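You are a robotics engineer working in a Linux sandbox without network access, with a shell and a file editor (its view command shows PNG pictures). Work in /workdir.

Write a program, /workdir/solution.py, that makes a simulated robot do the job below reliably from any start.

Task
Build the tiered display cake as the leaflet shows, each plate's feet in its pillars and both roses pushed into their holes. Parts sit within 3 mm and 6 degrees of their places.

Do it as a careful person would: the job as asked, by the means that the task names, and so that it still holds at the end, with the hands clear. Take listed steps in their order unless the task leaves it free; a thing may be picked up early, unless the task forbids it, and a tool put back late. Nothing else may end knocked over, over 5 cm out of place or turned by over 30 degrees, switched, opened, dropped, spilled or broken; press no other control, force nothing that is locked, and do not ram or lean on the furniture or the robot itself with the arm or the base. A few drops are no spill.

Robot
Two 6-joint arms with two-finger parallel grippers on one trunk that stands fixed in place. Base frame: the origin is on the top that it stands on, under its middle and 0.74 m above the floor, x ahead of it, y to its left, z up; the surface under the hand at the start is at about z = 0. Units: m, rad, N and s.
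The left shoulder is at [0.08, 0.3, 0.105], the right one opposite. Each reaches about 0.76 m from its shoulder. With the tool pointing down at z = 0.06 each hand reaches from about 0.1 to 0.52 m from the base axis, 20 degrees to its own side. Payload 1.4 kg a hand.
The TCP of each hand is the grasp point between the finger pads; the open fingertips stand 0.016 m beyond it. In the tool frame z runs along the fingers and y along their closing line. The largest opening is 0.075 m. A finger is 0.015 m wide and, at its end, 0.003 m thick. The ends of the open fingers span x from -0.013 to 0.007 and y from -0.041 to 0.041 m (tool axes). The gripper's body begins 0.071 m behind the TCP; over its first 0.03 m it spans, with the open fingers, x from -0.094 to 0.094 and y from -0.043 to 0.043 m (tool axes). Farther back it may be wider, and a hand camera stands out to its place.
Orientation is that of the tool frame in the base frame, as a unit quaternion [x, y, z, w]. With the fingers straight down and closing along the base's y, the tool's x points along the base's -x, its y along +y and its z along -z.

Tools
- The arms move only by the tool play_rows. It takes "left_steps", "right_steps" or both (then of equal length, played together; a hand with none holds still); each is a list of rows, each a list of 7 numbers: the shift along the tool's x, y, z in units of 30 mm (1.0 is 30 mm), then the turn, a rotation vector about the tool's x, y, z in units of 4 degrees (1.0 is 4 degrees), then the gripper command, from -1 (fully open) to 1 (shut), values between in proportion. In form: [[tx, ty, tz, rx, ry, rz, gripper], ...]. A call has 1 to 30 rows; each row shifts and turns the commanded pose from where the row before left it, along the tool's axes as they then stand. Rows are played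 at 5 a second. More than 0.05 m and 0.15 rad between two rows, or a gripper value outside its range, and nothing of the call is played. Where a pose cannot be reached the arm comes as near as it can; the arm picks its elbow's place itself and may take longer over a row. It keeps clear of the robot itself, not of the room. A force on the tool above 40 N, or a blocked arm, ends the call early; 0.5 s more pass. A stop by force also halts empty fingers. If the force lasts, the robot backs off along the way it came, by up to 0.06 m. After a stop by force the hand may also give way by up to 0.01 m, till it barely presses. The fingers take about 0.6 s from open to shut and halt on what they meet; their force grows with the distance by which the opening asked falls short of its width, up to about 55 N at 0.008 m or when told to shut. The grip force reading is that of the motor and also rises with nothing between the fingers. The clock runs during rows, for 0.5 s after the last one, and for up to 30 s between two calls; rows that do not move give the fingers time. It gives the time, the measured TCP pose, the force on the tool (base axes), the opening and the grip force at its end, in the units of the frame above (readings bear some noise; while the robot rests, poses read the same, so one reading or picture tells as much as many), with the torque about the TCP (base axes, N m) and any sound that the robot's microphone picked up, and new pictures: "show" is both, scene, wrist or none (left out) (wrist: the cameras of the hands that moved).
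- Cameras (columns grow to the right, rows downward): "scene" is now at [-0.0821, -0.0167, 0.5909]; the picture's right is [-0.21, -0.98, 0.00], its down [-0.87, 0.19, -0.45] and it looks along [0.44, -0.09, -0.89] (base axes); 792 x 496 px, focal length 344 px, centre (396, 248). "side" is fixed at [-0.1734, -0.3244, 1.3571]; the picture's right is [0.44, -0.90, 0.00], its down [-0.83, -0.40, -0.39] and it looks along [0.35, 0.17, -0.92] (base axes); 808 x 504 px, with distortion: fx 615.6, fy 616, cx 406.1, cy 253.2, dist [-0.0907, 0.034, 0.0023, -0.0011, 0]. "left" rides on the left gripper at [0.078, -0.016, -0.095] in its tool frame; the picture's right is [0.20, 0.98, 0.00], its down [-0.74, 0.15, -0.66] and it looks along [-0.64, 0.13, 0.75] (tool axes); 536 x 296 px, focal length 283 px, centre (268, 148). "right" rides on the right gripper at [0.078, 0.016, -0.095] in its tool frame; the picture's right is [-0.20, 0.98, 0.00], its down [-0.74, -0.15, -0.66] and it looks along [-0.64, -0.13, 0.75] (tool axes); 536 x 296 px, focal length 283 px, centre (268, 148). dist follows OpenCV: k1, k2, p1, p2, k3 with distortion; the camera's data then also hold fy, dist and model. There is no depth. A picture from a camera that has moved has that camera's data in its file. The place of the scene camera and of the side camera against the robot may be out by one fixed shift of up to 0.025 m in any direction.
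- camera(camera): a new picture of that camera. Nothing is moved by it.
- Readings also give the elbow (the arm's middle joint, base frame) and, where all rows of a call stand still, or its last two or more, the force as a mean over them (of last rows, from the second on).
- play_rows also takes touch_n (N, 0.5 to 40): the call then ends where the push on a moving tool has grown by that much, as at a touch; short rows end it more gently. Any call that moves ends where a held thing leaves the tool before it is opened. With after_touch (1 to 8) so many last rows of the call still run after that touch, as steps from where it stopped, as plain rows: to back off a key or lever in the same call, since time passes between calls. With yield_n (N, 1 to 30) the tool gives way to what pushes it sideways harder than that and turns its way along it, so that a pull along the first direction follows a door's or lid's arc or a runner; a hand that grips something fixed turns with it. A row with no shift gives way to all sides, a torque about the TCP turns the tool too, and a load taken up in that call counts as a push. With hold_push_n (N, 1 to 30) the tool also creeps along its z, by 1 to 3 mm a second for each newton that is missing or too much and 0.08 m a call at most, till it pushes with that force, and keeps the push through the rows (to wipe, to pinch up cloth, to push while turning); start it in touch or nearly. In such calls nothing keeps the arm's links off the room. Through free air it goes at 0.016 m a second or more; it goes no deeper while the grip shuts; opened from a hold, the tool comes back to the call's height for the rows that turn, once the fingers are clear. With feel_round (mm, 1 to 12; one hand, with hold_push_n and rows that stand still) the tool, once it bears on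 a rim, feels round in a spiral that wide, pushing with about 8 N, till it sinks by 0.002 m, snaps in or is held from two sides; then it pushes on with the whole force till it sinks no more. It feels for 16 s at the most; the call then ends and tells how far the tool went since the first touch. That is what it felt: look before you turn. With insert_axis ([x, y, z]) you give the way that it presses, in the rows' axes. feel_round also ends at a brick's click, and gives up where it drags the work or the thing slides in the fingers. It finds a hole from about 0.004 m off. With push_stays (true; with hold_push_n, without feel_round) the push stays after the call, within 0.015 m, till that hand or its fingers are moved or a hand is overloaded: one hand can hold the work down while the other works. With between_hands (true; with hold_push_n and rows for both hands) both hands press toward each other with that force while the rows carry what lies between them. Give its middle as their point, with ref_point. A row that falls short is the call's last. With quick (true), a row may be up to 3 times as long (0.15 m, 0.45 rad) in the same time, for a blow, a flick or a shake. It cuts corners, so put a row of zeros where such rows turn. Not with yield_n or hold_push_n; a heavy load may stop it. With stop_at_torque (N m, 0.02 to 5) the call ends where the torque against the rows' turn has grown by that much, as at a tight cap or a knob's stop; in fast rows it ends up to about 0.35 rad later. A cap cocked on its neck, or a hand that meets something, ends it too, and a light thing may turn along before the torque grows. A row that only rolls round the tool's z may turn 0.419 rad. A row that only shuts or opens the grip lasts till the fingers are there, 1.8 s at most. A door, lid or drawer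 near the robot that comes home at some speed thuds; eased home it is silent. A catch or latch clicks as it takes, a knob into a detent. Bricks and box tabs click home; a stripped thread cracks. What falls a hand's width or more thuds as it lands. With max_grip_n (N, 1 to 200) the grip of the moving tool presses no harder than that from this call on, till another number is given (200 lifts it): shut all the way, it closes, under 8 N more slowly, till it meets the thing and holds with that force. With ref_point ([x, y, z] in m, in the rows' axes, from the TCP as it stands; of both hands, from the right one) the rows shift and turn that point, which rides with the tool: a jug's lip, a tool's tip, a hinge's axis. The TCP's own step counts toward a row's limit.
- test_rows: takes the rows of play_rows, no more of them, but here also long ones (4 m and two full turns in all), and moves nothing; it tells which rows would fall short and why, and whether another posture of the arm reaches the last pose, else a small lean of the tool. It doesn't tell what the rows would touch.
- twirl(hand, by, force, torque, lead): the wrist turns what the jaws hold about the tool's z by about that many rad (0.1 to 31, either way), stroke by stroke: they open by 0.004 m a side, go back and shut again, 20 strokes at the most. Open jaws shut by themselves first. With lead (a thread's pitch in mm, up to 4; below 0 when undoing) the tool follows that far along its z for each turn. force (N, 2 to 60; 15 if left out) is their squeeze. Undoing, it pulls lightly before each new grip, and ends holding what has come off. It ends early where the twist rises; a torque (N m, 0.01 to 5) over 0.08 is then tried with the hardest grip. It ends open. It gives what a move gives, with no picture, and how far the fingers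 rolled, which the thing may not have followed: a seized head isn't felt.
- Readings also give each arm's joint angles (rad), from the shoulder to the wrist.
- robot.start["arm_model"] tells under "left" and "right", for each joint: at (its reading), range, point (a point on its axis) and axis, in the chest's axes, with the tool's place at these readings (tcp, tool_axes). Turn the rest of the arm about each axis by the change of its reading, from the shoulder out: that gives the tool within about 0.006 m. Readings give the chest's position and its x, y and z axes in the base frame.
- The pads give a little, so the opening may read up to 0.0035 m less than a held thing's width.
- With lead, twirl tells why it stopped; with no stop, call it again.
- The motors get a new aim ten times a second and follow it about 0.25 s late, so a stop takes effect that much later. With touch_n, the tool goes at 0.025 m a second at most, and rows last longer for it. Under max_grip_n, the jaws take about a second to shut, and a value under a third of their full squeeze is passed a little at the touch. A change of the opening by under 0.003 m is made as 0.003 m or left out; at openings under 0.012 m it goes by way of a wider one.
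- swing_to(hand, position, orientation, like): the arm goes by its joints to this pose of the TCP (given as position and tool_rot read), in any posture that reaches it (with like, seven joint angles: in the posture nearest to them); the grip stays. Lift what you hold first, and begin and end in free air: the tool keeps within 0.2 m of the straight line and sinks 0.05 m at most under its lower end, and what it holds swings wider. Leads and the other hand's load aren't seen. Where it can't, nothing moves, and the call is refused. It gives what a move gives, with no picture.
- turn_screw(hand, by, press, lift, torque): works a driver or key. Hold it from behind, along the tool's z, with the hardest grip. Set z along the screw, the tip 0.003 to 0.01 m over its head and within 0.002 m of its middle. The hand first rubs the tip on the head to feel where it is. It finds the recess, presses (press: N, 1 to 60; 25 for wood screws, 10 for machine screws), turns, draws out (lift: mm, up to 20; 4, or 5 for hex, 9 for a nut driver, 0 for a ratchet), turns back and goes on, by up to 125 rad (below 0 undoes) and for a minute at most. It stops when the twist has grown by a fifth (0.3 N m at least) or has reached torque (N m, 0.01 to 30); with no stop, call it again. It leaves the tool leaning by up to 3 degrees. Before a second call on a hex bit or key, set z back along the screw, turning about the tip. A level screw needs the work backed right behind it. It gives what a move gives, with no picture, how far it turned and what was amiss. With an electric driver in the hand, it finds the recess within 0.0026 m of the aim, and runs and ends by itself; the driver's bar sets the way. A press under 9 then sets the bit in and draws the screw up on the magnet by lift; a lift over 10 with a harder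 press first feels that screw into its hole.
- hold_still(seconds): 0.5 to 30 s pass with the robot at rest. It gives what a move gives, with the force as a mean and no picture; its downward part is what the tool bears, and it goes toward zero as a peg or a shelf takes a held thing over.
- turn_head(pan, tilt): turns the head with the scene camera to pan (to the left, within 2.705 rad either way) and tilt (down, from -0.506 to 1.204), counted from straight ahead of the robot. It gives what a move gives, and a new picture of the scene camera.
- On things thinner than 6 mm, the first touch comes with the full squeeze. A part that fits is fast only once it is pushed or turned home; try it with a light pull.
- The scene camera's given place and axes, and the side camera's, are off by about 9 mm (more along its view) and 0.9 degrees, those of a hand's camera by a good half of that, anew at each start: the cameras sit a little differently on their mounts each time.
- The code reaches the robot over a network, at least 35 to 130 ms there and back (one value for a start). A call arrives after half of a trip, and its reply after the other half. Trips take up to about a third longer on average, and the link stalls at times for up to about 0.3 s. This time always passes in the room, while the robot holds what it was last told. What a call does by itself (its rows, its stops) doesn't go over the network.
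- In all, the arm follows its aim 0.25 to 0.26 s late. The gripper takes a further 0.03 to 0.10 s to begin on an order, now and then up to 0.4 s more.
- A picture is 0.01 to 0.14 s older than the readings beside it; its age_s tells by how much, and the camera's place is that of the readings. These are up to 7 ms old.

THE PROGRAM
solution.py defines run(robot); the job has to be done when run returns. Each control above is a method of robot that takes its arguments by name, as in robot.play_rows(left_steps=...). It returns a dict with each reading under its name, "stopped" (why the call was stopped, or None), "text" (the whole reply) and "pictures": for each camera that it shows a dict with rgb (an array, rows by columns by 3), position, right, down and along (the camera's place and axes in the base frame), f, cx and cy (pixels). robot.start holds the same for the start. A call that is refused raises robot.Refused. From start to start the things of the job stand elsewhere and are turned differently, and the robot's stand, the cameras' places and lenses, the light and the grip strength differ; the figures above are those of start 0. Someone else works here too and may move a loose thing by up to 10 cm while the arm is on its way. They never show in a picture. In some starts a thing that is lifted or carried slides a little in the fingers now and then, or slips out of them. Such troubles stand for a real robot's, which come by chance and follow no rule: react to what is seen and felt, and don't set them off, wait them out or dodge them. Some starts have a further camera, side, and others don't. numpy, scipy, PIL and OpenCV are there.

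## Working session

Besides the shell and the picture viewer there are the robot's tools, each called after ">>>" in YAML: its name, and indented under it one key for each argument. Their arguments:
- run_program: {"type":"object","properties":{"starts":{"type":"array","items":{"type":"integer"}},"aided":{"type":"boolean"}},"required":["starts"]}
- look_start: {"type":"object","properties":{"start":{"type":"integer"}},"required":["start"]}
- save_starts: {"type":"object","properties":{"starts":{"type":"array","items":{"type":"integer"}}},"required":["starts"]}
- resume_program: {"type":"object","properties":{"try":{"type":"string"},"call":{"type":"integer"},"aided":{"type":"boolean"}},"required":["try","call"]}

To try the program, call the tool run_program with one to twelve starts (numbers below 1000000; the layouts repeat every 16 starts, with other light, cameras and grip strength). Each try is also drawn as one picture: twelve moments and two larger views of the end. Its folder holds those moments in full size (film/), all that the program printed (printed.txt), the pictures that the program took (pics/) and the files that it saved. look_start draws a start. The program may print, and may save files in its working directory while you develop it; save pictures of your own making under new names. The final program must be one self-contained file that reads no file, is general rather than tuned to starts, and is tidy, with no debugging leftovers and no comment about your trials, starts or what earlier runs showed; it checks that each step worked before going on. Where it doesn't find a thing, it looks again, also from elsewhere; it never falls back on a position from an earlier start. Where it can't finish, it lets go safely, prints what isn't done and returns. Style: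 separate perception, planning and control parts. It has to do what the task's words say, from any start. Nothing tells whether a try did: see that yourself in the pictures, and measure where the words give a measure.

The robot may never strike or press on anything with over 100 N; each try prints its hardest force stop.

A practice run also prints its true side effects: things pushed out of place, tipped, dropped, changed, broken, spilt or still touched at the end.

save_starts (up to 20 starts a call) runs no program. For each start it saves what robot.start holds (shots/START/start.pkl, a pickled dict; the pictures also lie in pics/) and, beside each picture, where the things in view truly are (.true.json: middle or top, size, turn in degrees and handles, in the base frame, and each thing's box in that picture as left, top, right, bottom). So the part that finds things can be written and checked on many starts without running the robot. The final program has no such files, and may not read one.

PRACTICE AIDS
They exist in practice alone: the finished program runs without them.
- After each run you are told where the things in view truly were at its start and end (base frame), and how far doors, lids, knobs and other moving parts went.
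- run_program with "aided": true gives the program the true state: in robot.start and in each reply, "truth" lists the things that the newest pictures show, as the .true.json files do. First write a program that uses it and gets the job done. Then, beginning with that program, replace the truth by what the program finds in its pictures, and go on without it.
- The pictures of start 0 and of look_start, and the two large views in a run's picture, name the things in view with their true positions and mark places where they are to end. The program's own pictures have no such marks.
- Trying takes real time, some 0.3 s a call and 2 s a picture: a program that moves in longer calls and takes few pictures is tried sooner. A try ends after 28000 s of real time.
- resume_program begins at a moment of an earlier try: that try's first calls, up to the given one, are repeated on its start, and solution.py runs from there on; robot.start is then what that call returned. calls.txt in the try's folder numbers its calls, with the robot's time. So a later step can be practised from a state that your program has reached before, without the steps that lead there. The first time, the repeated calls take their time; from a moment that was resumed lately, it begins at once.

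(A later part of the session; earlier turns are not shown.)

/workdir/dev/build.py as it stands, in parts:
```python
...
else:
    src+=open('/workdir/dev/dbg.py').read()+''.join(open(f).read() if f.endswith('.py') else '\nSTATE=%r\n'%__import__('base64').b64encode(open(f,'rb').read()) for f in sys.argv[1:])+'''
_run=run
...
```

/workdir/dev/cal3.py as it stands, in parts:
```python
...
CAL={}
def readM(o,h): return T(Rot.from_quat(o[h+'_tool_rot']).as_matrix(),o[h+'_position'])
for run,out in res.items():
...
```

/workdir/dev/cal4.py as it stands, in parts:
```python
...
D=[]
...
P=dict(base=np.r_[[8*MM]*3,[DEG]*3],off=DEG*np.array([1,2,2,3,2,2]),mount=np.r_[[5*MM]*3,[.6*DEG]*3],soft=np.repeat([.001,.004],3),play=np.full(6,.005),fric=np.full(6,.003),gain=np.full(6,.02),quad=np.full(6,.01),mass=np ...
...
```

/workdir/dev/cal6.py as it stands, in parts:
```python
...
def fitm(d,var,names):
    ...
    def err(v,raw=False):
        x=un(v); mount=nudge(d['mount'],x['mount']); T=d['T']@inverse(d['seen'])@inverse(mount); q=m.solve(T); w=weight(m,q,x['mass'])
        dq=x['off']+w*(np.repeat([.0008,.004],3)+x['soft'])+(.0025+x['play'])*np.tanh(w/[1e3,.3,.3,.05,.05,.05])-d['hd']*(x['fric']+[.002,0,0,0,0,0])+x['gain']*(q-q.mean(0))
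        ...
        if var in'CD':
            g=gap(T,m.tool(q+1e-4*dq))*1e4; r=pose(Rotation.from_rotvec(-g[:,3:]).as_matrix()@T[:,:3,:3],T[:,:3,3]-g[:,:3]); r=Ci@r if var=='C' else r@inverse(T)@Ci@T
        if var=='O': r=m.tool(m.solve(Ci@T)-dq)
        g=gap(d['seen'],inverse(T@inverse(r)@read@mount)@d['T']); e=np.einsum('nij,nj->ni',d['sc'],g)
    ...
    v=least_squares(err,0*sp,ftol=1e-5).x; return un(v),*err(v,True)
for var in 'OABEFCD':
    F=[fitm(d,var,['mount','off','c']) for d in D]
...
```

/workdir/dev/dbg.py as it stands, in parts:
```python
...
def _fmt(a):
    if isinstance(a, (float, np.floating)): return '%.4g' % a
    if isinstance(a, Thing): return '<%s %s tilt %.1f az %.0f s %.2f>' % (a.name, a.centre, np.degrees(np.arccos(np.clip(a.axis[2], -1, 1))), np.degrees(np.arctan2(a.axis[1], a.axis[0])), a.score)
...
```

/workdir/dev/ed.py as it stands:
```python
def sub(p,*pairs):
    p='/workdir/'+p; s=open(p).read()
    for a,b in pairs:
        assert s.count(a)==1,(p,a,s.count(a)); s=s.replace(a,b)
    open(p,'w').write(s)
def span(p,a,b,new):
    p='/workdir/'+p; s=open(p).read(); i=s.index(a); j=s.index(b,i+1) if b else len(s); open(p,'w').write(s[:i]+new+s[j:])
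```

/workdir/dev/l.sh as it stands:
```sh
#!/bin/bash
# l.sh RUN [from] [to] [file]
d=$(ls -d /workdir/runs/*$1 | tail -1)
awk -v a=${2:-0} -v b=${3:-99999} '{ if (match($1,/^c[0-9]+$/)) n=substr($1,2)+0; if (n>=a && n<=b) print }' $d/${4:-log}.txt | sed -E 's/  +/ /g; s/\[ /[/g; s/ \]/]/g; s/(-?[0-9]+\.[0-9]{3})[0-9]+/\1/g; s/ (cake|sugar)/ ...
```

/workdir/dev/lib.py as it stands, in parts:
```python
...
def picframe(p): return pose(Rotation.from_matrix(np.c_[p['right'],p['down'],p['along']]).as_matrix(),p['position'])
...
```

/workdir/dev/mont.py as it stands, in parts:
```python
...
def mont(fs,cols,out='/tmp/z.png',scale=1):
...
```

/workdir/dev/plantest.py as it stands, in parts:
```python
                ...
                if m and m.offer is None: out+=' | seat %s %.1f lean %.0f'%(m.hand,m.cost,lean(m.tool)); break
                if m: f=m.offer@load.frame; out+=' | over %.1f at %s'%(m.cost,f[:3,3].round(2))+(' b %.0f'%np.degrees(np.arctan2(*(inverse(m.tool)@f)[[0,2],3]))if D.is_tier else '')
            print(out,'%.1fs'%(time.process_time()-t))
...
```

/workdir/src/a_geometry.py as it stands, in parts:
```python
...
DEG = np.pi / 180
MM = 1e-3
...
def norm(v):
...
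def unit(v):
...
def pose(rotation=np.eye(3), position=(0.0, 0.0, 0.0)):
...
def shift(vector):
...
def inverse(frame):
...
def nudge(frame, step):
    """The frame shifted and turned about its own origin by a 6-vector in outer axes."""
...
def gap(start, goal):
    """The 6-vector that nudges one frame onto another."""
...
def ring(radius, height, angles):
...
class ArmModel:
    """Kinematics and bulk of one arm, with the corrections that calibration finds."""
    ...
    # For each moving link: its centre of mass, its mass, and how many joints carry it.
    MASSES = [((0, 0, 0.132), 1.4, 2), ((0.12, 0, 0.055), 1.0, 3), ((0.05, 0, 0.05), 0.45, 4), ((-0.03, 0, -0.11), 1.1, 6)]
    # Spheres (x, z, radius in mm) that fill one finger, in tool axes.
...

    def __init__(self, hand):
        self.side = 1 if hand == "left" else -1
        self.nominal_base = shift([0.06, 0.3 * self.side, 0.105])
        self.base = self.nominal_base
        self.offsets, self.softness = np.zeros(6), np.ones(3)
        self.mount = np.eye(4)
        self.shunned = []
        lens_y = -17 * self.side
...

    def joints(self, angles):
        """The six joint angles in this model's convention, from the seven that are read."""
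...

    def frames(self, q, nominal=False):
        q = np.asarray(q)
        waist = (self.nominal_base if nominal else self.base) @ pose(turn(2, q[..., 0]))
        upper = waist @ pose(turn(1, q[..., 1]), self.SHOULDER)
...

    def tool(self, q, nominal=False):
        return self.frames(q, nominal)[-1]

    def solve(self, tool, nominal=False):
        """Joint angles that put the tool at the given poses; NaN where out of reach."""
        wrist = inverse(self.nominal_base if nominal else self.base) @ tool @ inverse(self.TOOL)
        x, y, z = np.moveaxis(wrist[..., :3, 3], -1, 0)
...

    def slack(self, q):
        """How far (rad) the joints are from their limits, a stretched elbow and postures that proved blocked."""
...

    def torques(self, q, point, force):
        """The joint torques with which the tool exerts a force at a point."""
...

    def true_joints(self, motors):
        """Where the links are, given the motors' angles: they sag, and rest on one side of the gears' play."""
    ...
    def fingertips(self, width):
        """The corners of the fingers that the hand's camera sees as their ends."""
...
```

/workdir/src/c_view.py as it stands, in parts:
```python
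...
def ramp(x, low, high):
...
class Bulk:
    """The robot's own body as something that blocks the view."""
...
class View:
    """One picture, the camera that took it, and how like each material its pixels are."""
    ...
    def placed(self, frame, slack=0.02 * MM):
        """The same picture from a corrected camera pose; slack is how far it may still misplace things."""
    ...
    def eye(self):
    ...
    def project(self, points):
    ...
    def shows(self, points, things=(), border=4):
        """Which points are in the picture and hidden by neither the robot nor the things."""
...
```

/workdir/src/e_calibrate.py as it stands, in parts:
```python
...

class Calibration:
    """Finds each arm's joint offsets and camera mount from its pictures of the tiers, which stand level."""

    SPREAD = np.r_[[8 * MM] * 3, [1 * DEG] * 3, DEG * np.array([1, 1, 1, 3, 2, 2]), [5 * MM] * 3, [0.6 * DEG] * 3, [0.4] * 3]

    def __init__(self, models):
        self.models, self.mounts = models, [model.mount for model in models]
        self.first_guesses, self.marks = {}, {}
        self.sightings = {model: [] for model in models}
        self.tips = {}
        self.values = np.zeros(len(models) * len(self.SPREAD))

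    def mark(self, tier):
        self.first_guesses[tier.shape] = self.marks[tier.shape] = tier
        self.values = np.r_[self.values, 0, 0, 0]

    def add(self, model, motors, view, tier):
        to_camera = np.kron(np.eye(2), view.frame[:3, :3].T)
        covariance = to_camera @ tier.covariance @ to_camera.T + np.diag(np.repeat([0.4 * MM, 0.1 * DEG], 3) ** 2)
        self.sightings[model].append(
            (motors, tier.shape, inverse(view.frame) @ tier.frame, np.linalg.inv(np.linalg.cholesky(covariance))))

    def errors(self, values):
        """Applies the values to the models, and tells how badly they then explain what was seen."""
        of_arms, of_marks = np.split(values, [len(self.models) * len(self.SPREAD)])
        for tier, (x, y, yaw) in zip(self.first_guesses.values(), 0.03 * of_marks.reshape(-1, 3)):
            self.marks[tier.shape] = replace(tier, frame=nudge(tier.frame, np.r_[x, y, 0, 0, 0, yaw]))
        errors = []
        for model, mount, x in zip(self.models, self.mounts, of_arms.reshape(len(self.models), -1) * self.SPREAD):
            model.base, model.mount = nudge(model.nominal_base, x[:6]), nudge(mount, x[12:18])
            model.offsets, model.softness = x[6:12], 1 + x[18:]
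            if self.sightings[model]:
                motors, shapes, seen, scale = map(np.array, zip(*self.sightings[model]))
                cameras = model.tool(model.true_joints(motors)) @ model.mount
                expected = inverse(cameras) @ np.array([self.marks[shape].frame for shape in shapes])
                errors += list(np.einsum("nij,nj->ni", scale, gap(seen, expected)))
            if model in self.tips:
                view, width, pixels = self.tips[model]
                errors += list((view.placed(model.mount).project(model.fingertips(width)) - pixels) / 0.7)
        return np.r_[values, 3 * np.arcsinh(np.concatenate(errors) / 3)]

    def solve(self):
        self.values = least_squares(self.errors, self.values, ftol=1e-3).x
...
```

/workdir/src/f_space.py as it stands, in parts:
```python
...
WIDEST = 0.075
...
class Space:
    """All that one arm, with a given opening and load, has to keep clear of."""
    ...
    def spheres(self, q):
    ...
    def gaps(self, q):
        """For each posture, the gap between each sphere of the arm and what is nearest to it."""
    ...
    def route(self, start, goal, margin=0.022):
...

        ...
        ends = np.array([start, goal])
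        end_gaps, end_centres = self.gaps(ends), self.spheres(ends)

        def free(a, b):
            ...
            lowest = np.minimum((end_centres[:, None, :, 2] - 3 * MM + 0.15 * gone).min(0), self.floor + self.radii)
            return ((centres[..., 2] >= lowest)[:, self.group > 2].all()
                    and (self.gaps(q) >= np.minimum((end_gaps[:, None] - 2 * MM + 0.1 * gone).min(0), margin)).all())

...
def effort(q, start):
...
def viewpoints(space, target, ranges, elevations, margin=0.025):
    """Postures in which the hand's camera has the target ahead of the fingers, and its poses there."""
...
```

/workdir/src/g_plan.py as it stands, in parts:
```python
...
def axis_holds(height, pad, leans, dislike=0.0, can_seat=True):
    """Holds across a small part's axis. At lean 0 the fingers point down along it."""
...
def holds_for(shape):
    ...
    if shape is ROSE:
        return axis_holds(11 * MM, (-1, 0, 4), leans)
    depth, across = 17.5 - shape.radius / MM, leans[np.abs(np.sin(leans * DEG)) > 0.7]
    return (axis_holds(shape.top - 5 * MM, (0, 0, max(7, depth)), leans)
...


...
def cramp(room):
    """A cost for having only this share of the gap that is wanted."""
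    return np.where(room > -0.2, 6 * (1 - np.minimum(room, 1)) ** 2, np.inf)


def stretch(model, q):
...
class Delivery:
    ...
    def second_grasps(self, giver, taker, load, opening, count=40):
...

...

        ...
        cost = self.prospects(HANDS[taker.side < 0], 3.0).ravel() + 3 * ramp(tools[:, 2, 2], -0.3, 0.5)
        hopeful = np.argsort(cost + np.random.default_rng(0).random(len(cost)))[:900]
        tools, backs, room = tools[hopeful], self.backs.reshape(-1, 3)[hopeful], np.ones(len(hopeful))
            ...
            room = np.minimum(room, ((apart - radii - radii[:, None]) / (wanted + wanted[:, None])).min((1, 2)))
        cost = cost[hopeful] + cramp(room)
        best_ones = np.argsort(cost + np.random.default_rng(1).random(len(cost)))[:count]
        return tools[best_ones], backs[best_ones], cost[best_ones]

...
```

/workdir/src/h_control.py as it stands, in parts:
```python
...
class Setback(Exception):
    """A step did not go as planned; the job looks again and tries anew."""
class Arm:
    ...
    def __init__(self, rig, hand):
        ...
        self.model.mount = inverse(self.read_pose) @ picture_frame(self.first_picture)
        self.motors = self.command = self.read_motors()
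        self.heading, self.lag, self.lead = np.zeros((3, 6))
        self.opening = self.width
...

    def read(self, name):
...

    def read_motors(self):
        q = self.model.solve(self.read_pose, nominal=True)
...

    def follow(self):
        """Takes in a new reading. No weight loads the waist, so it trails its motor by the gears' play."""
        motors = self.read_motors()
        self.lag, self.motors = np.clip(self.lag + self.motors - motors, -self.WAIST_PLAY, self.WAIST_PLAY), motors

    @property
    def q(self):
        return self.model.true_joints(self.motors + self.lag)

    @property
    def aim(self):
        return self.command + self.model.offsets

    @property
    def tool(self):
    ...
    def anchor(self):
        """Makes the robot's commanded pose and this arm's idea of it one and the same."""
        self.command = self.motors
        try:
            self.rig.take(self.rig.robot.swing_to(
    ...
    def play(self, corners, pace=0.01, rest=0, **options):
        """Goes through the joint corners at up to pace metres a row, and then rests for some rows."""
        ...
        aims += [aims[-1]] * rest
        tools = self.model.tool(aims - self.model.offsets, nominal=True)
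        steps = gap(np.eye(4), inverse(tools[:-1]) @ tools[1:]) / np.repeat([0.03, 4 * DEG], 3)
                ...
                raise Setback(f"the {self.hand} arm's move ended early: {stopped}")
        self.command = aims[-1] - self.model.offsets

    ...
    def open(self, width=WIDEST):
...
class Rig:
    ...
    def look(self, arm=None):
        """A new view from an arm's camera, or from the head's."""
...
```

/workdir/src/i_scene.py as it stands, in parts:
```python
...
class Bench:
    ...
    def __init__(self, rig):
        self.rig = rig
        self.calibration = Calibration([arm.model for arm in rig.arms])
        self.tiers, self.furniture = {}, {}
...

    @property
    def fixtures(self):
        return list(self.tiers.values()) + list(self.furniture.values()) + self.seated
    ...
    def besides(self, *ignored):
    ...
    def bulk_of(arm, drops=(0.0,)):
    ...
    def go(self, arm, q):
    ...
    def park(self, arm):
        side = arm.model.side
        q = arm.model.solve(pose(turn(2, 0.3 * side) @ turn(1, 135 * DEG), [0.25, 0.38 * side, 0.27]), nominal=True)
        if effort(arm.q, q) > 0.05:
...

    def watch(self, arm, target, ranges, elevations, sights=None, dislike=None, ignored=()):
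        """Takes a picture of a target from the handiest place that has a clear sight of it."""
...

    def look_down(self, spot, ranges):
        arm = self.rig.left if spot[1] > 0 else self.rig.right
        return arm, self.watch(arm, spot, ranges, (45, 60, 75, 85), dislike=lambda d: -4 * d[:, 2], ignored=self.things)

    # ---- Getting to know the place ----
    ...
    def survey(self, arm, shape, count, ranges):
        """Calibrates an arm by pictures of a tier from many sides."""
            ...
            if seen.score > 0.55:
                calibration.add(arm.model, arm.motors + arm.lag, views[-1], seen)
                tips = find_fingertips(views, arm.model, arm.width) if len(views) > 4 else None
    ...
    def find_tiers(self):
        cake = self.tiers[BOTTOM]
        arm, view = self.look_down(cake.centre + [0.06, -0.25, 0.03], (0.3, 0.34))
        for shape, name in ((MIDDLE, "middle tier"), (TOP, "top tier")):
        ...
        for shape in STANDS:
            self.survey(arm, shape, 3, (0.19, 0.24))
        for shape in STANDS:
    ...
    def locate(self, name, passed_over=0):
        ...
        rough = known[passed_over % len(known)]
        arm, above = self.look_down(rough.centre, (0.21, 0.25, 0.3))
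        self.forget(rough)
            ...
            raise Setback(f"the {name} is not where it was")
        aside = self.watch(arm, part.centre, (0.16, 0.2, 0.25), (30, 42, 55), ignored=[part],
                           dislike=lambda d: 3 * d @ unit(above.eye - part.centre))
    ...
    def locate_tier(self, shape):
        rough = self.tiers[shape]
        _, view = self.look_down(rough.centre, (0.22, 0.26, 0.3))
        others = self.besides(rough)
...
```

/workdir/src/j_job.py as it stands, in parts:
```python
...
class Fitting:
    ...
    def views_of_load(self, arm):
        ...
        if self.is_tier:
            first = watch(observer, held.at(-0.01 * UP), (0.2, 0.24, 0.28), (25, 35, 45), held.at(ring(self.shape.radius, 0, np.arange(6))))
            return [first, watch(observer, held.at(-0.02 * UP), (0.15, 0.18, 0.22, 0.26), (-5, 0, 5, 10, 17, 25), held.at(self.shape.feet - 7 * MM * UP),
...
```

```bash
cd /workdir && cat > /tmp/a.py <<'E'
s=open('/workdir/dev/cal6.py').read(); exec(s[:s.index("for var in")])
np.set_printoptions(precision=2)
E=[]
for d in D:
  m=ArmModel(d['h']); T=d['T']@inverse(d['seen'])@inverse(d['mount']); q=m.solve(T); W=(m.tool(d['mo'],True)@inverse(m.TOOL))[:,:3,3]-m.nominal_base[:3,3]; k=(norm(W[:,:2])>.1)&((q[:,3]<80*DEG)|(d is not D[1]))
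  d2=d|{n:d[n][k] for n in('seen','sc','mo','hd')}; E.append(d2)
  x,e,g,q=fitm(d2,'A',['mount','off','c']); h=shift([.39,.3*m.side,.13]); C=nudge(h,x['c'])@inverse(h)
  S=pickle.load(open(f"/workdir/shots/{d['s']}/start.pkl",'rb')); R0=pose(Rotation.from_quat(S[d['h']+'_tool_rot']).as_matrix(),S[d['h']+'_position']); m.offsets=x['off']
  print(k.sum(),'%.2f'%np.sqrt((e**2).mean()),x['off']*57.3,(x['c']*1e3).round(1),(x['mount']*1e3).round(1),gap(R0,m.tool(m.true_joints(m.solve(C@R0))))*([1e3]*3+[57.3]*3))
for ex in (['soft'],['play'],['mass'],['gain'],['fric'],['soft','play','mass','fric']):
  F=[fitm(d,'A',['mount','off','c']+ex) for d in E]; print(ex,np.array([np.sqrt((f[1]**2).mean()) for f in F]),*[np.mean([f[0][k] for f in F],0)/P[k] for k in ex])
E
python3 /tmp/a.py
```

```text
36 0.64 [ 0.07  0.64 -0.12 -2.84  0.01 -2.48] [-10.7   1.    6.9  -4.8 -24.4   1.7] [ 0.8 -0.2 -4.1 -1.1  3.6 -3.7] [ 0.33 -0.39 -2.19 -0.21 -2.68  2.64]
27 1.58 [ 0.07  0.22  0.1  -5.27 -0.22 -1.69] [-18.3   2.4   8.3  -0.1 -25.3   0.2] [ 5.5  0.3  3.  -6.5  4.4  7.6] [ 1.92  1.07 -0.7  -0.21 -5.38  1.77]
36 0.78 [ 0.24  0.56 -0.05 -4.19 -1.68 -0.58] [-15.1   3.4   7.2  -5.  -22.3   6. ] [-1.2  2.1  2.8  4.2  2.9  4.4] [ 1.25 -0.45 -2.21 -1.94 -3.92  1.13]
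34 0.86 [-0.22  0.43 -0.06  4.72  1.88  0.97] [ 20.7  -3.6   2.9  -4.2 -26.2  -5.1] [ 4.7  0.8 -8.   7.4 -1.2  1.3] [-0.07  1.18  1.14  1.57  4.71 -1.59]
36 0.74 [ 0.05  0.51 -0.06 -1.22 -0.45  0.69] [ -3.6   0.3   5.8  -1.8 -23.4   1.6] [ 2.  -3.3 -7.3 -0.  -4.2  3.8] [ 0.23 -0.17 -1.8  -0.53 -1.05 -0.54]
35 0.73 [-0.08  0.45  0.01 -0.39  0.95  0.2 ] [  0.1  -1.1   5.9  -0.6 -23.8  -2.2] [ 7.  -1.2 -3.9  7.5 -5.7  2.7] [ 0.28  1.22 -0.95  0.89 -0.24 -0.43]
['soft'] [0.62 1.5  0.73 0.83 0.71 0.7 ] [-0.    0.07 -0.44 -0.13 -0.83 -1.05]
['play'] [0.56 1.48 0.71 0.84 0.65 0.7 ] [ 0.    0.08 -0.01  0.17 -0.15 -0.5 ]
['mass'] [0.54 1.51 0.63 0.82 0.64 0.63] [-0.13 -0.07 -0.04 -0.34 -0.49 -0.16 -0.8 ]
['gain'] [0.6  1.34 0.73 0.8  0.7  0.68] [ 0.01 -0.05 -0.15 -0.07  0.07  0.06]
['fric'] [0.61 1.5  0.73 0.85 0.72 0.69] [0.01 0.13 0.04 0.01 0.16 0.06]
['soft', 'play', 'mass', 'fric'] [0.51 1.31 0.6  0.77 0.57 0.56] [-0.    0.23 -0.47 -0.14 -0.34 -0.02] [ 0.    0.15  0.01  0.11 -0.07 -0.3 ] [-0.01 -0.02 -0.17  0.19 -0.35 -0.33  0.14] [0.   0.09 0.03 0.02 0.14 0.11]
```

```bash
cd /workdir && cat > /tmp/a.py <<'E'
s=open('/workdir/dev/cal6.py').read(); s=s[:s.index("for var in")].replace("        if var=='O'","""        if var[0]=='G':
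            _,lam,wr,its,at=var.split(); lam=float(lam); W=np.repeat([1,float(wr)],3); tgt=Ci@m.tool(q-dq) if at!='2' else m.tool(m.solve(Ci@T)-dq); p=q-dq*(at=='1')
            for _ in range(int(its)):
                T0=m.tool(p); J=np.stack([gap(T0,m.tool(p+1e-5*e))*1e5*W for e in np.eye(6)],-1); Jt=np.swapaxes(J,1,2)
                p=p+(Jt@np.linalg.solve(J@Jt+lam**2*np.eye(6),(gap(T0,tgt)*W)[...,None]))[...,0]
            r=m.tool(p)
        if var=='O'"""); exec(s)
np.set_printoptions(precision=2)
k=np.arange(36)!=34; D[1]=D[1]|{n:D[1][n][k] for n in('seen','sc','mo','hd')}
for var in ['A','O']+[f'G {l} {w} {i} {a}' for l,w,i in((1e-4,1,1),(.01,1,1),(.03,1,1),(.03,1,3),(.07,1,1)) for a in '012']:
    try: F=[fitm(d,var,['mount','off','c']) for d in (D[1],D[2],D[3])]
    except Exception as e: print(var,e); continue
    print(var,np.array([np.sqrt((f[1]**2).mean()) for f in F]),np.sort(norm(F[0][2][:,:3]))[-6:]*1e3)
E
timeout 500 python3 /tmp/a.py
```

```text
A [2.98 0.78 1.  ] [3.3  3.78 6.27 6.9  8.11 9.81]
O [2.93 0.83 1.23] [2.84 3.29 5.99 6.94 9.31 9.42]
G 0.0001 1 1 0 [4.93 0.86 1.2 ] [ 4.75  5.88  6.5   9.   12.84 19.78]
G 0.0001 1 1 1 [5.87 0.83 1.32] [ 6.08  6.78  7.56 11.11 14.77 24.86]
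G 0.0001 1 1 2 [3.81 0.92 1.53] [ 3.46  4.49  5.02  7.53 10.37 12.48]
G 0.01 1 1 0 [4.08 0.87 1.18] [ 4.64  5.67  6.42  9.02 11.27 13.8 ]
G 0.01 1 1 1 [4.9  0.84 1.31] [ 6.54  7.07  7.12 11.53 14.25 16.25]
G 0.01 1 1 2 [3.45 0.93 1.49] [ 3.45  4.57  4.84  8.06  8.61 10.53]
G 0.03 1 1 0 [2.88 0.94 1.18] [3.96 4.36 4.86 5.22 8.15 8.53]
G 0.03 1 1 1 [3.15 0.91 1.34] [4.73 5.31 5.37 5.97 8.32 9.2 ]
G 0.03 1 1 2 [3.42 0.98 1.32] [ 3.73  4.27  6.17  6.67  9.94 11.24]
G 0.03 1 3 0 [2.93 0.78 1.  ] [3.16 3.74 6.31 6.88 8.52 8.6 ]
G 0.03 1 3 1 [2.93 0.78 1.  ] [3.14 3.75 6.27 6.89 8.48 8.57]
G 0.03 1 3 2 [3.12 0.83 1.19] [ 2.77  3.14  5.96  7.36  8.7  11.76]
G 0.07 1 1 0 [3.1  1.28 1.82] [3.56 4.42 4.65 5.99 8.8  9.25]
G 0.07 1 1 1 [3.13 1.19 1.8 ] [3.08 3.26 4.79 5.34 9.47 9.8 ]
G 0.07 1 1 2 [3.98 1.28 1.69] [ 4.38  5.84  7.68  7.86 11.31 12.09]
```

```bash
cd /workdir && cat > /tmp/a.py <<'E'
exec(open('/workdir/dev/lib.py').read())
ims=[]
for s in (0,3):
    S=pickle.load(open(f"/workdir/shots/{s}/start.pkl",'rb')); p=S['pictures']['scene']; v=View(p,picframe(p),None)
    X,Y=np.mgrid[.2:-.1:300j,.45:-.45:900j]; px=v.project(np.stack([X,Y,0*X],-1)).astype('float32'); im=cv2.remap(v.rgb,px,None,1)
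    for x in (.06,): im[int((.2-x)*1e3),::3]=(255,0,0)
    for y in (.3,0,-.3): im[::3,int((.45-y)*1e3)]=(255,0,0)
    ims.append(im)
mont(ims,1)
E
python3 /tmp/a.py
```

```text
(no output)
```

View /tmp/z.png

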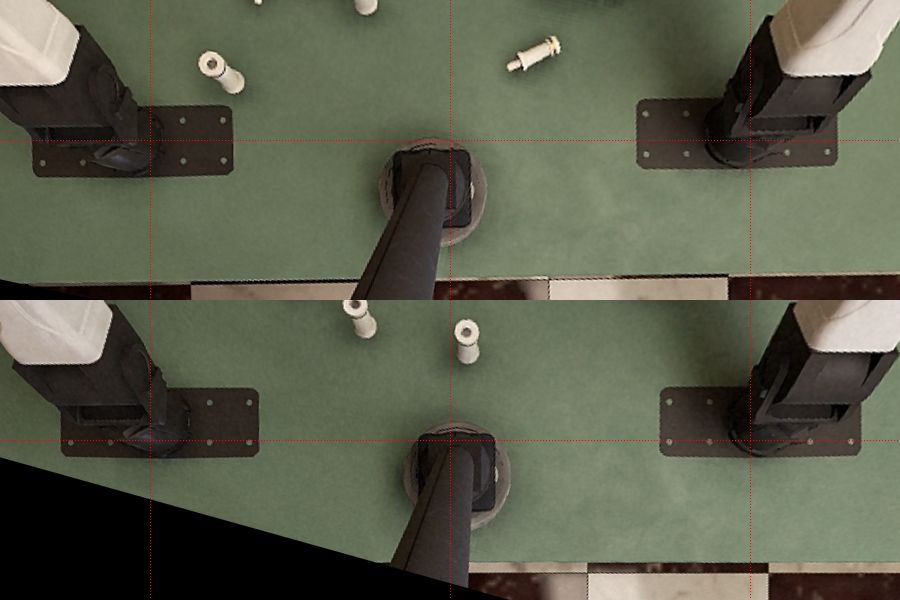

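```bash
cd /workdir && cat > /tmp/e.py <<'E'
exec(open('/workdir/dev/ed.py').read())
sub('src/a_geometry.py',
("((-0.03, 0, -0.11), 1.1, 6)]","((-0.04, 0, -0.125), 1.0, 6)]"),
('''        self.nominal_base = shift([0.06, 0.3 * self.side, 0.105])
        self.base = self.nominal_base
        self.offsets, self.softness = np.zeros(6), np.ones(3)
        self.mount = np.eye(4)
''','''        self.base = shift([0.06, 0.3 * self.side, 0.105])
        self.offsets, self.softness = np.zeros(6), np.ones(3)
        self.mount, self.skew = np.eye(4), np.eye(4)
'''),
("    def frames(self, q, nominal=False):","    def frames(self, q):"),
("waist = (self.nominal_base if nominal else self.base) @","waist = self.base @"),
('''    def tool(self, q, nominal=False):
        return self.frames(q, nominal)[-1]

    def solve(self, tool, nominal=False):''','''    def tool(self, q):
        return self.frames(q)[-1]

    def solve(self, tool):'''),
("inverse(self.nominal_base if nominal else self.base)","inverse(self.base)"))
span('src/a_geometry.py','    def joints(self','    def frames(','')
span('src/a_geometry.py','    def slack(self','    def torques(','''    def motors(self, read_pose):
        return self.solve(self.skew @ read_pose)

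    def as_read(self, q):
        """The pose that the robot itself would give for a posture."""
        return inverse(self.skew) @ self.tool(q - self.offsets)

    def slack(self, q):
        """How far (rad) a posture is from the joints' limits, from singular ones and from those that proved blocked."""
        read = self.as_read(q)
        versions = np.array([q, q - self.offsets, self.solve(read)])
        room = np.minimum(np.minimum(versions - self.LOW, self.HIGH - versions).min(-1), versions[..., 2] - 0.5).min(0)
        wrist = (inverse(self.base) @ read @ inverse(self.TOOL))[..., :2, 3]
        room = np.minimum(room, 3 * ((wrist * ring(1, 0, q[..., 0])[..., :2]).sum(-1) - 0.085))
        for posture in self.shunned:
            room = np.minimum(room, 0.045 + 0.5 * norm(q - posture) ** 2)
        return np.nan_to_num(room, nan=-1.0)

''')
span('src/e_calibrate.py','class Calibration','    def solve(','''class Calibration:
    """Finds the errors of each arm's readings and camera mount from its pictures of the tiers, which stand level."""

    SPREAD = np.r_[[20 * MM] * 3, DEG * np.array([0.4, 1.5, 0.4, 0.3, 0.6, 0.3, 3, 2, 2]), [5 * MM] * 3, [0.5 * DEG] * 3, [0.4] * 3]

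    def __init__(self, models, homes):
        """homes: for each arm, a read pose at which the read position is nearly true."""
        self.models, self.homes, self.mounts = models, homes, [model.mount for model in models]
        self.first_guesses, self.marks = {}, {}
        self.sightings = {model: [] for model in models}
        self.tips = {}
        self.values = np.zeros(len(models) * len(self.SPREAD))

    def mark(self, tier):
        self.first_guesses[tier.shape] = self.marks[tier.shape] = tier
        self.values = np.r_[self.values, 0, 0, 0]

    def add(self, model, read_pose, lag, view, tier):
        to_camera = np.kron(np.eye(2), view.frame[:3, :3].T)
        covariance = to_camera @ tier.covariance @ to_camera.T + np.diag(np.repeat([0.4 * MM, 0.1 * DEG], 3) ** 2)
        self.sightings[model].append(
            (read_pose, lag, tier.shape, inverse(view.frame) @ tier.frame, np.linalg.inv(np.linalg.cholesky(covariance))))

    def errors(self, values):
        """Applies the values to the models, and tells how badly they then explain what was seen."""
        of_arms, of_marks = np.split(values, [len(self.models) * len(self.SPREAD)])
        for tier, (x, y, yaw) in zip(self.first_guesses.values(), 0.03 * of_marks.reshape(-1, 3)):
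            self.marks[tier.shape] = replace(tier, frame=nudge(tier.frame, np.r_[x, y, 0, 0, 0, yaw]))
        errors = []
        for model, home, mount, x in zip(self.models, self.homes, self.mounts, of_arms.reshape(len(self.models), -1) * self.SPREAD):
            model.skew, model.mount = nudge(home, x[:6]) @ inverse(home), nudge(mount, x[12:18])
            model.offsets, model.softness = x[6:12], 1 + x[18:]
            errors.append(gap(home, model.tool(model.true_joints(model.motors(home))))[:3] / (2 * MM))
            if self.sightings[model]:
                read_poses, lags, shapes, seen, scale = map(np.array, zip(*self.sightings[model]))
                cameras = model.tool(model.true_joints(np.nan_to_num(model.motors(read_poses)) + lags)) @ model.mount
                expected = inverse(cameras) @ np.array([self.marks[shape].frame for shape in shapes])
                errors += list(np.einsum("nij,nj->ni", scale, gap(seen, expected)))
            if model in self.tips:
                view, width, pixels = self.tips[model]
                errors += list((view.placed(model.mount).project(model.fingertips(width)) - pixels) / 0.7)
        return np.r_[values, 3 * np.arcsinh(np.concatenate(errors) / 3)]

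''')
sub('src/h_control.py',
("        self.motors = self.command = self.read_motors()\n","        self.command = self.last_pose = self.read_pose\n"),
('''        self.command = self.motors
''','''        self.command = self.read_pose
'''),
("self.model.tool(aims - self.model.offsets, nominal=True)","self.model.as_read(np.array(aims))"),
("self.command = aims[-1] - self.model.offsets","self.command = tools[-1]"))
span('src/h_control.py','    def read_motors(','    @property\n    def tool(','''    def follow(self):
        """Takes in a new reading. No weight loads the waist, so it trails its motor by the gears' play."""
        before, now = self.model.motors(np.array([self.last_pose, self.read_pose]))
        self.lag, self.last_pose = np.clip(self.lag + before - now, -self.WAIST_PLAY, self.WAIST_PLAY), self.read_pose

    @property
    def q(self):
        return self.model.true_joints(self.model.motors(self.read_pose) + self.lag)

    @property
    def aim(self):
        return self.model.motors(self.command) + self.model.offsets

''')
sub('src/f_space.py',
("        end_gaps, end_centres = self.gaps(ends), self.spheres(ends)\n","        end_gaps, end_centres, least_slack = self.gaps(ends), self.spheres(ends), min(self.model.slack(ends).min() - 0.02, 0.02)\n"),
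("            return ((centres[..., 2] >= lowest)[:, self.group > 2].all()\n","            return ((centres[..., 2] >= lowest)[:, self.group > 2].all() and self.model.slack(q).min() > least_slack\n"))
sub('src/i_scene.py',
("Calibration([arm.model for arm in rig.arms])","Calibration([arm.model for arm in rig.arms], [arm.read_pose for arm in rig.arms])"),
("[0.25, 0.38 * side, 0.27]), nominal=True)","[0.28, 0.39 * side, 0.27]))"),
("arm.motors + arm.lag, views[-1]","arm.read_pose, arm.lag, views[-1]"),
('''        arm = self.rig.left if spot[1] > 0 else self.rig.right
        return arm, self.watch(arm, spot, ranges, (45, 60, 75, 85), dislike=lambda d: -4 * d[:, 2], ignored=self.things)
''','''        return self.watch(self.rig.arms, spot, ranges, (45, 60, 75, 85), dislike=lambda d: -4 * d[:, 2], ignored=self.things)
'''),
("arm, view = self.look_down(","view = self.look_down("),("self.survey(arm, shape, 3,","self.survey(self.rig.right, shape, 3,"),
("arm, above = self.look_down(","above = self.look_down("),("_, view = self.look_down(","view = self.look_down("),
("aside = self.watch(arm, part","aside = self.watch(self.rig.arms, part"))
span('src/i_scene.py','    def watch(','    def look_down','''    def watch(self, arms, target, ranges, elevations, sights=None, dislike=None, ignored=()):
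        """Takes a picture of a target with one of the arms, from the handiest place that has a clear sight of it."""
        sights, choices = target[None] if sights is None else sights, []
        for arm in arms:
            other = self.rig.other(arm)
            space = Space(arm.model, self.things, other.load and self.bulk_of(other, (0, 0.035)), floor=self.floor)
            postures, cameras = viewpoints(space, target, ranges, elevations)
            outward = cameras[:, :3, 3] - target
            cost = 0.3 * effort(postures, arm.q) + 4 * norm(outward) + dislike(unit(outward)) + 0.3 * stretch(arm.model, postures)
            for n in np.argsort(cost)[:150]:
                bodies = [(arm.model, postures[n], WIDEST)] + [(other.model, other.q, other.width)] * bool(other.load)
                hidden = 1 - View(arm.first_picture, cameras[n], Bulk(bodies)).shows(sights, self.besides(*ignored)).mean()
                choices.append((cost[n] + 4 * hidden, arm, postures[n]))
                if not hidden:
                    break
        if not choices:
            raise Setback("no camera can get a sight of the place")
        _, arm, q = min(choices, key=lambda choice: choice[0])
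        self.go(arm, q)
        arm.open()
        return self.rig.look(arm)

''')
s=open('/workdir/src/j_job.py').read().replace("watch(observer,","watch([observer],"); open('/workdir/src/j_job.py','w').write(s)
sub('dev/dbg.py',("'%.4g' % a","'%.3g' % a"))
E
python3 /tmp/e.py; grep -n "nominal\|\.motors\b" src/*.py | cut -c1-120; python3 dev/plantest.py tier 0 3 5 10;  python3 dev/plantest.py rose 0 4 12 13
```

```text
src/e_calibrate.py:73:            errors.append(gap(home, model.tool(model.true_joints(model.motors(home))))[:3] / (2 * 
src/e_calibrate.py:76:                cameras = model.tool(model.true_joints(np.nan_to_num(model.motors(read_poses)) + l
src/h_control.py:36:        before, now = self.model.motors(np.array([self.last_pose, self.read_pose]))
src/h_control.py:41:        return self.model.true_joints(self.model.motors(self.read_pose) + self.lag)
src/h_control.py:45:        return self.model.motors(self.command) + self.model.offsets
layout 0 -0.15
  middle cake  [ 0.29 -0.4 ] pick left 6.9 lean 87 az -96 b 90 | seat left 0.0 lean 87 1.8s
  top cake tie [ 0.455 -0.405] pick right 3.0 lean 87 az 36 b 90 | seat right 0.1 lean 87 1.8s
layout 3 -0.2
  middle cake  [ 0.29 -0.45] pick right 3.4 lean 87 az 4 b 90 | over 0.1 at [0.38 0.16 0.13] b 75 | seat left 0.0 lean 90 3.2s
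  top cake tie [ 0.455 -0.455] pick right 3.9 lean 87 az 36 b 90 | seat right 0.1 lean 87 1.3s
layout 5 -0.25
  middle cake  [ 0.29 -0.5 ] pick right 2.8 lean 87 az -2 b 90 | over 0.1 at [0.44 0.14 0.11] b 90 | seat left 0.0 lean 90 2.8s
  top cake tie [ 0.455 -0.505] pick right 4.7 lean 87 az 22 b 90 | seat right 0.0 lean 87 1.1s
layout 10 -0.05
  middle cake  [ 0.29 -0.3 ] pick left 6.5 lean 87 az -10 b 60 | seat left 0.0 lean 87 1.1s
  top cake tie [ 0.455 -0.305] pick right 2.5 lean 87 az 40 b 75 | seat right 0.0 lean 87 1.8s
layout 0 -0.15
  pink rose    [ 0.467 -0.037] pick right 6.7 lean 30 | seat right 6.6 lean 30 0.2s
  red rose     [0.439 0.167] pick left 5.7 lean 10 | over 5.7 at [0.3  0.06 0.1 ] | seat right 3.3 lean 90 2.1s
layout 4 -0.15
  pink rose    [ 0.248 -0.008] pick left 11.9 lean 18 | seat left 5.4 lean 60 0.2s
  red rose     [0.193 0.253] pick left 5.7 lean 10 | over 5.7 at [0.29 0.09 0.11] | seat right 3.3 lean 90 2.0s
layout 12 -0.15
  pink rose    [0.207 0.074] pick left 5.2 lean 0 | over 5.2 at [0.42 0.08 0.12] | seat right 5.1 lean 70 1.4s
  red rose     [0.412 0.169] pick left 5.7 lean 10 | over 5.7 at [0.33 0.15 0.11] | seat right 3.3 lean 90 2.0s
layout 13 -0.15
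  pink rose    [0.398 0.187] pick left 7.4 lean 4 | over 7.4 at [0.33 0.19 0.13] | seat right 5.2 lean 60 1.3s
  red rose     [0.407 0.335] pick left 5.7 lean 10 | over 5.7 at [0.3  0.06 0.1 ] | seat right 3.3 lean 90 2.0s
```

```bash
cd /workdir && cat > /tmp/e.py <<'E'
exec(open('/workdir/dev/ed.py').read())
sub('src/g_plan.py',
("        return axis_holds(11 * MM, (-1, 0, 4), leans)\n","        return axis_holds(12 * MM, (-1, 0, 4), leans) + axis_holds(12 * MM, (0, 0, 9), leans, 0.7)\n"),
("6 * (1 - np.minimum(room, 1)) ** 2, np.inf)","4 * (1 - np.minimum(room, 1)) ** 2 + 10 * ramp(room, 0.3, -0.2), np.inf)"),
("        cost = cost[hopeful] + cramp(room)\n","        cost = self.HANDOVER + cost[hopeful] + cramp(2 * room - 1)\n"),
("np.random.default_rng(0).random(len(cost)))[:900]","np.random.default_rng(0).random(len(cost)))[:2500]"),
)
sub('dev/plantest.py',("if m: f=m.offer@load.frame; out+=' | over %.1f at %s'%(m.cost,f[:3,3].round(2))","if m: f=m.offer@load.frame; out+=' | over %.1f at %s yy %.1f zz %.1f'%(m.cost,f[:3,3].round(2),m.tool[:3,1]@m.offer[:3,1],m.tool[:3,2]@m.offer[:3,2])"))
E
python3 /tmp/e.py; (python3 dev/plantest.py tier 0 3 5 10 > /tmp/o1 &  python3 dev/plantest.py rose 0 4 5 12 13 > /tmp/o2; wait; cat /tmp/o1 /tmp/o2); python3 dev/build.py
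```

```text
layout 0 -0.15
  middle cake  [ 0.29 -0.4 ] pick right 7.1 lean 87 az 10 b 90 | over 4.2 at [0.33 0.12 0.14] yy -1.0 zz -1.0 b 75 | seat left 0.0 lean 90 4.4s
  top cake tie [ 0.455 -0.405] pick right 2.4 lean 87 az 36 b 90 | seat right 0.1 lean 87 1.6s
layout 3 -0.2
  middle cake  [ 0.29 -0.45] pick right 6.9 lean 87 az 4 b 90 | over 4.1 at [0.38 0.18 0.1 ] yy -1.0 zz -0.5 b 90 | seat left 0.0 lean 90 4.3s
  top cake tie [ 0.455 -0.455] pick right 3.3 lean 87 az 36 b 90 | seat right 0.1 lean 87 1.4s
layout 5 -0.25
  middle cake  [ 0.29 -0.5 ] pick right 6.3 lean 87 az -2 b 90 | over 4.1 at [0.44 0.14 0.11] yy -1.0 zz -0.4 b 75 | seat left 0.0 lean 90 3.6s
  top cake tie [ 0.455 -0.505] pick right 4.4 lean 87 az 32 b 90 | seat right 0.1 lean 87 1.2s
layout 10 -0.05
  middle cake  [ 0.29 -0.3 ] pick right 7.3 lean 87 az 30 b 90 | over 4.1 at [ 0.42 -0.28  0.12] yy -1.0 zz -0.4 b 75 | seat left 0.0 lean 90 3.8s
  top cake tie [ 0.455 -0.305] pick right 2.0 lean 87 az 40 b 75 | seat right 0.0 lean 87 1.9s
layout 0 -0.15
  pink rose    [ 0.467 -0.037] pick right 1.8 lean 20 | seat right 1.0 lean 20 0.5s
  red rose     [0.439 0.167] pick right 3.5 lean 40 | seat right 2.6 lean 40 0.4s
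layout 4 -0.15
  pink rose    [ 0.248 -0.008] pick right 7.4 lean 25 | seat right 2.7 lean 30 0.4s
  red rose     [0.193 0.253] pick right 3.5 lean 40 | seat right 2.6 lean 40 0.4s
layout 5 -0.25
  pink rose    [0.203 0.239] pick right 2.7 lean 40 | seat right 1.8 lean 40 0.5s
  red rose     [ 0.472 -0.411] pick right 3.6 lean 40 | seat right 2.7 lean 40 0.3s
layout 12 -0.15
  pink rose    [0.207 0.074] pick left 5.9 lean 10 | over 5.9 at [0.41 0.08 0.16] yy -0.2 zz -1.0 | seat right 0.9 lean 10 4.1s
  red rose     [0.412 0.169] pick right 3.5 lean 40 | seat right 2.6 lean 40 0.4s
layout 13 -0.15
  pink rose    [0.398 0.187] pick left 6.9 lean 6 | over 6.9 at [0.4  0.11 0.1 ] yy -0.0 zz 0.0 | seat right 0.9 lean 10 13.1s
  red rose     [0.407 0.335] pick left 5.1 lean 50 | seat left 4.1 lean 50 0.3s
1935 lines
```

>>> run_program:
  starts: [0]
  aided: true

```text
start 0: the program ran to its end; ended at 627 s after 330 calls; force stops 0; side effects: cake middle is still touched; picture: runs/020_start0/film.png
truly, at the start (base frame, m): middle cake tier middle [0.29, -0.4, 0.063], turned -90.0 degrees; top cake tier middle [0.455, -0.405, 0.06], turned -90.0 degrees; tall pillar middle [0.188, 0.064, 0.032], turned -111.0 degrees; short pillar middle [0.136, -0.097, 0.009], turned 26.0 degrees; tall pillar middle [0.113, 0.194, 0.032], turned 49.0 degrees; short pillar middle [0.217, 0.174, 0.009], turned 101.0 degrees; tall pillar middle [0.445, 0.234, 0.032], turned -107.0 degrees; short pillar middle [0.495, -0.13, 0.009], turned -177.0 degrees; tall pillar middle [0.214, 0.11, 0.032], turned 165.0 degrees; short pillar middle [0.412, 0.027, 0.009], turned 133.0 degrees; pink sugar rose middle [0.467, -0.037, 0.019], turned 66.0 degrees; red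 sugar rose middle [0.439, 0.167, 0.019], turned 26.0 degrees; bottom cake tier middle [0.31, -0.15, 0.032], turned -90.0 degrees; leaflet middle [0.606, 0.101, 0.133], turned -89.0 degrees
truly, at the end (base frame, m): middle cake tier middle [0.332, 0.121, 0.156], turned -1.0 degrees; top cake tier middle [0.455, -0.405, 0.06], turned -90.0 degrees; tall pillar middle [0.273, -0.187, 0.083], turned 109.0 degrees; short pillar middle [0.136, -0.097, 0.009], turned 26.0 degrees; tall pillar middle [0.347, -0.187, 0.083], turned -132.0 degrees; short pillar middle [0.217, 0.174, 0.009], turned 101.0 degrees; tall pillar middle [0.347, -0.113, 0.083], turned 133.0 degrees; short pillar middle [0.495, -0.13, 0.009], turned -177.0 degrees; tall pillar middle [0.274, -0.113, 0.083], turned 164.0 degrees; short pillar middle [0.412, 0.027, 0.009], turned 133.0 degrees; pink sugar rose middle [0.31, -0.15, 0.07], turned 95.0 degrees; red sugar rose middle [0.439, 0.167, 0.019], turned 26.0 degrees; leaflet middle [0.606, 0.101, 0.133], turned -89.0 degrees; bottom cake tier middle [0.31, -0.15, 0.032], turned -90.0 degrees
r view in self.views_of_load(giver)])
                                                       ~~~~~~~~~~~~~~~~~~^^^^^^^
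  File "solution.py", line 1771, in views_of_load
    first = watch([observer], held.at(-0.01 * UP), (0.2, 0.24, 0.28), (25, 35, 45), held.at(ring(self.shape.radius, 0, np.arange(6))))
  File "solution.py", line 1481, in watch
    cost = 0.3 * effort(postures, arm.q) + 4 * norm(outward) + dislike(unit(outward)) + 0.3 * stretch(arm.model, postures)
                                                               ~~~~~~~^^^^^^^^^^^^^^^
TypeError: 'NoneType' object is not callable
```

```bash
cd /workdir && W=170 dev/l.sh _start0 58 | grep -v "^ \| stock\| anchor\|pressed\|aimed\|closing\| held" | head -120
```

```text
c58 cal right .702 .697 .916 #25
c60 cal right .825 .708 .92 #26
c62 cal right .774 .713 .918 #27
c65 cal right .724 .645 .905 #28
c65 calibrated [-.432 .079 .376 -.490 -.930 -.041 -.028 .747 -.130 -.935 .023 -1.306 .131 -.030 -.665 -.134 .116 -.290 -.330 -.653 1.330 -.837 .227 .373 -.205 -.867 -.105
c67 overview < [.314 -.131 .036] tilt .6 az -172 s .86> [< [.578 .101 .130] tilt 25.0 az 1 s .78> < [.310 .137 .010] tilt .0 az -32 s .79> < [.290 -.397 .017] tilt .0 az 
c68 checkpoint 0 pink rose 
c72 located <pink rose [.470 -.034 .024] tilt .0 az -169 s .81> <pink rose [.470 -.034 .022] tilt .6 az -113 s .71> TRUE pink rose [.467, -.037, .019] tilt 0 yaw 66.0 #31
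c72 pick right 1.8 .049 [.138 .322 -.936] [-.342 -. -.939 .004 . .020] 
c76 hover <pink rose [.469 -.033 .022] tilt 2.2 az -103 s .70> .676 TRUE pink rose [.467, -.037, .019] tilt 0 yaw 66.0 #33
c88 gripped .033 
c90 onward right 1.53 False [-.110 .451 -.885] [.311 -.150 .083] 
c104 lowered .009 [-.537 -.605 -9.190 -.311 1.000 .353] 
c115 check <pink rose [.311 -.148 .070] tilt 2.3 az -91 s .71> [.552 .473 .289 2.311 -.028 -.003] TRUE pink rose [.31, -.15, .07] tilt 2 yaw 95.0 #39 #40
c115 checkpoint 1 tall pillar 
c121 located <tall pillar [.118 .195 .03] tilt .3 az 95 s .76> <tall pillar [.118 .195 .032] tilt .5 az 122 s .65> TRUE tall pillar [.113, .194, .032] tilt 0 yaw 49.0 #42
c121 pick right .257 .038 [-.505 .386 -.771] [-.642 -. -.766 .028 . .041] 
c127 hover <tall pillar [.118 .196 .033] tilt .6 az 144 s .62> .612 TRUE tall pillar [.113, .194, .032] tilt 0 yaw 49.0 #44
c139 gripped .019 
c141 onward right 0 False [.525 -.385 -.758] [.345 -.184 .113] 
c153 lowered .000 [-.676 .607 -.627 -.342 -.317 .311] 
c161 check <tall pillar [.347 -.185 .082] tilt 1.5 az -53 s .63> [-.410 .940 .208 1.210 .896 .000] TRUE tall pillar [.347, -.187, .083] tilt 0 yaw -132.0 #50 #51
c161 checkpoint 2 tall pillar 
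c166 located <tall pillar [.445 .234 .026] tilt .9 az 49 s .76> <tall pillar [.445 .234 .030] tilt .4 az 27 s .64> TRUE tall pillar [.445, .234, .032] tilt 0 yaw -107.0 #
c166 pick left .13 .038 [.440 .221 -.869] [-.5 . -.866 .022 . .046] 
c170 hover <tall pillar [.447 .234 .031] tilt .4 az 27 s .62> .64 TRUE tall pillar [.445, .234, .032] tilt 0 yaw -107.0 #55
c180 gripped .020 
c182 onward left 0 False [-.004 -.524 -.851] [.348 -.107 .116] 
c203 lowered .000 [-.428 -.498 -.288 .171 -.143 -.005] 
c209 check <tall pillar [.348 -.111 .082] tilt .1 az 171 s .54> [.469 .153 .121 -.009 -.063 -.] TRUE tall pillar [.347, -.113, .083] tilt 0 yaw 133.0 #61 #62
c209 checkpoint 3 tall pillar 
c214 located <tall pillar [.189 .066 .027] tilt .8 az -39 s .81> <tall pillar [.189 .065 .030] tilt .8 az -57 s .70> TRUE tall pillar [.188, .064, .032] tilt 0 yaw -111.0
c214 pick right .065 .038 [-.191 .299 -.934] [-.342 -. -.939 .015 . .049] 
c219 hover <tall pillar [.192 .066 .031] tilt 1.1 az 121 s .61> .681 TRUE tall pillar [.188, .064, .032] tilt 0 yaw -111.0 #66
c225 gripped .019 
c227 onward right 0 False [.310 -.107 -.944] [.273 -.185 .11] 
c249 lowered -3.86e-05 [-.064 -.967 .041 -.088 .189 -.182] 
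c255 check <tall pillar [.274 -.185 .082] tilt 1.3 az -47 s .56> [-.011 .466 -.263 .961 .895 -.000] TRUE tall pillar [.273, -.187, .083] tilt 0 yaw 109.0 #72 #73
c255 checkpoint 4 tall pillar 
c262 located <tall pillar [.218 .111 .029] tilt .6 az 79 s .71> <tall pillar [.216 .111 .031] tilt .4 az 39 s .61> TRUE tall pillar [.214, .11, .032] tilt 0 yaw 165.0 #75
c262 pick right .057 .038 [.259 .211 -.942] [-.342 -. -.939 .015 -. .049] 
c271 hover <tall pillar [.218 .110 .033] tilt .5 az 57 s .57> .585 TRUE tall pillar [.214, .11, .032] tilt 0 yaw 165.0 #77
c281 gripped .019 
c283 onward right 0 False [.288 .209 -.934] [.272 -.113 .114] 
c302 lowered .001 [-.870 -.593 -1.137 .046 -.113 .000] 
c308 check <tall pillar [.275 -.111 .082] tilt .2 az -83 s .56> [.744 .752 .010 .205 .025 .000] TRUE tall pillar [.274, -.113, .083] tilt 0 yaw 164.0 #83 #84
c308 checkpoint 5 middle tier 
c311 tier located <middle tier [.291 -.396 .062] tilt .1 az -108 s .70> TRUE middle tier [.29, -.4, .063] tilt 0 yaw -90.0 #85
c311 pick right 7.35 .02 [.982 .176 -.052] [. .998 -.052 .074 -.002 .000] 
c321 gripped .003 
c324 onward left 4.19 True [.464 -.885 .] [.389 .171 .139] 
c330 Traceback (most recent call last):
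TypeError: 'NoneType' object is not callable
c330 cpu 75.7 
```

```bash
cd /workdir && sed -i 's/sights=None, dislike=None, ignored=()/sights=None, dislike=lambda outward: 0, ignored=()/' src/i_scene.py && python3 dev/build.py runs/020_start0/state_0308.pkl
```

```text
1937 lines
```

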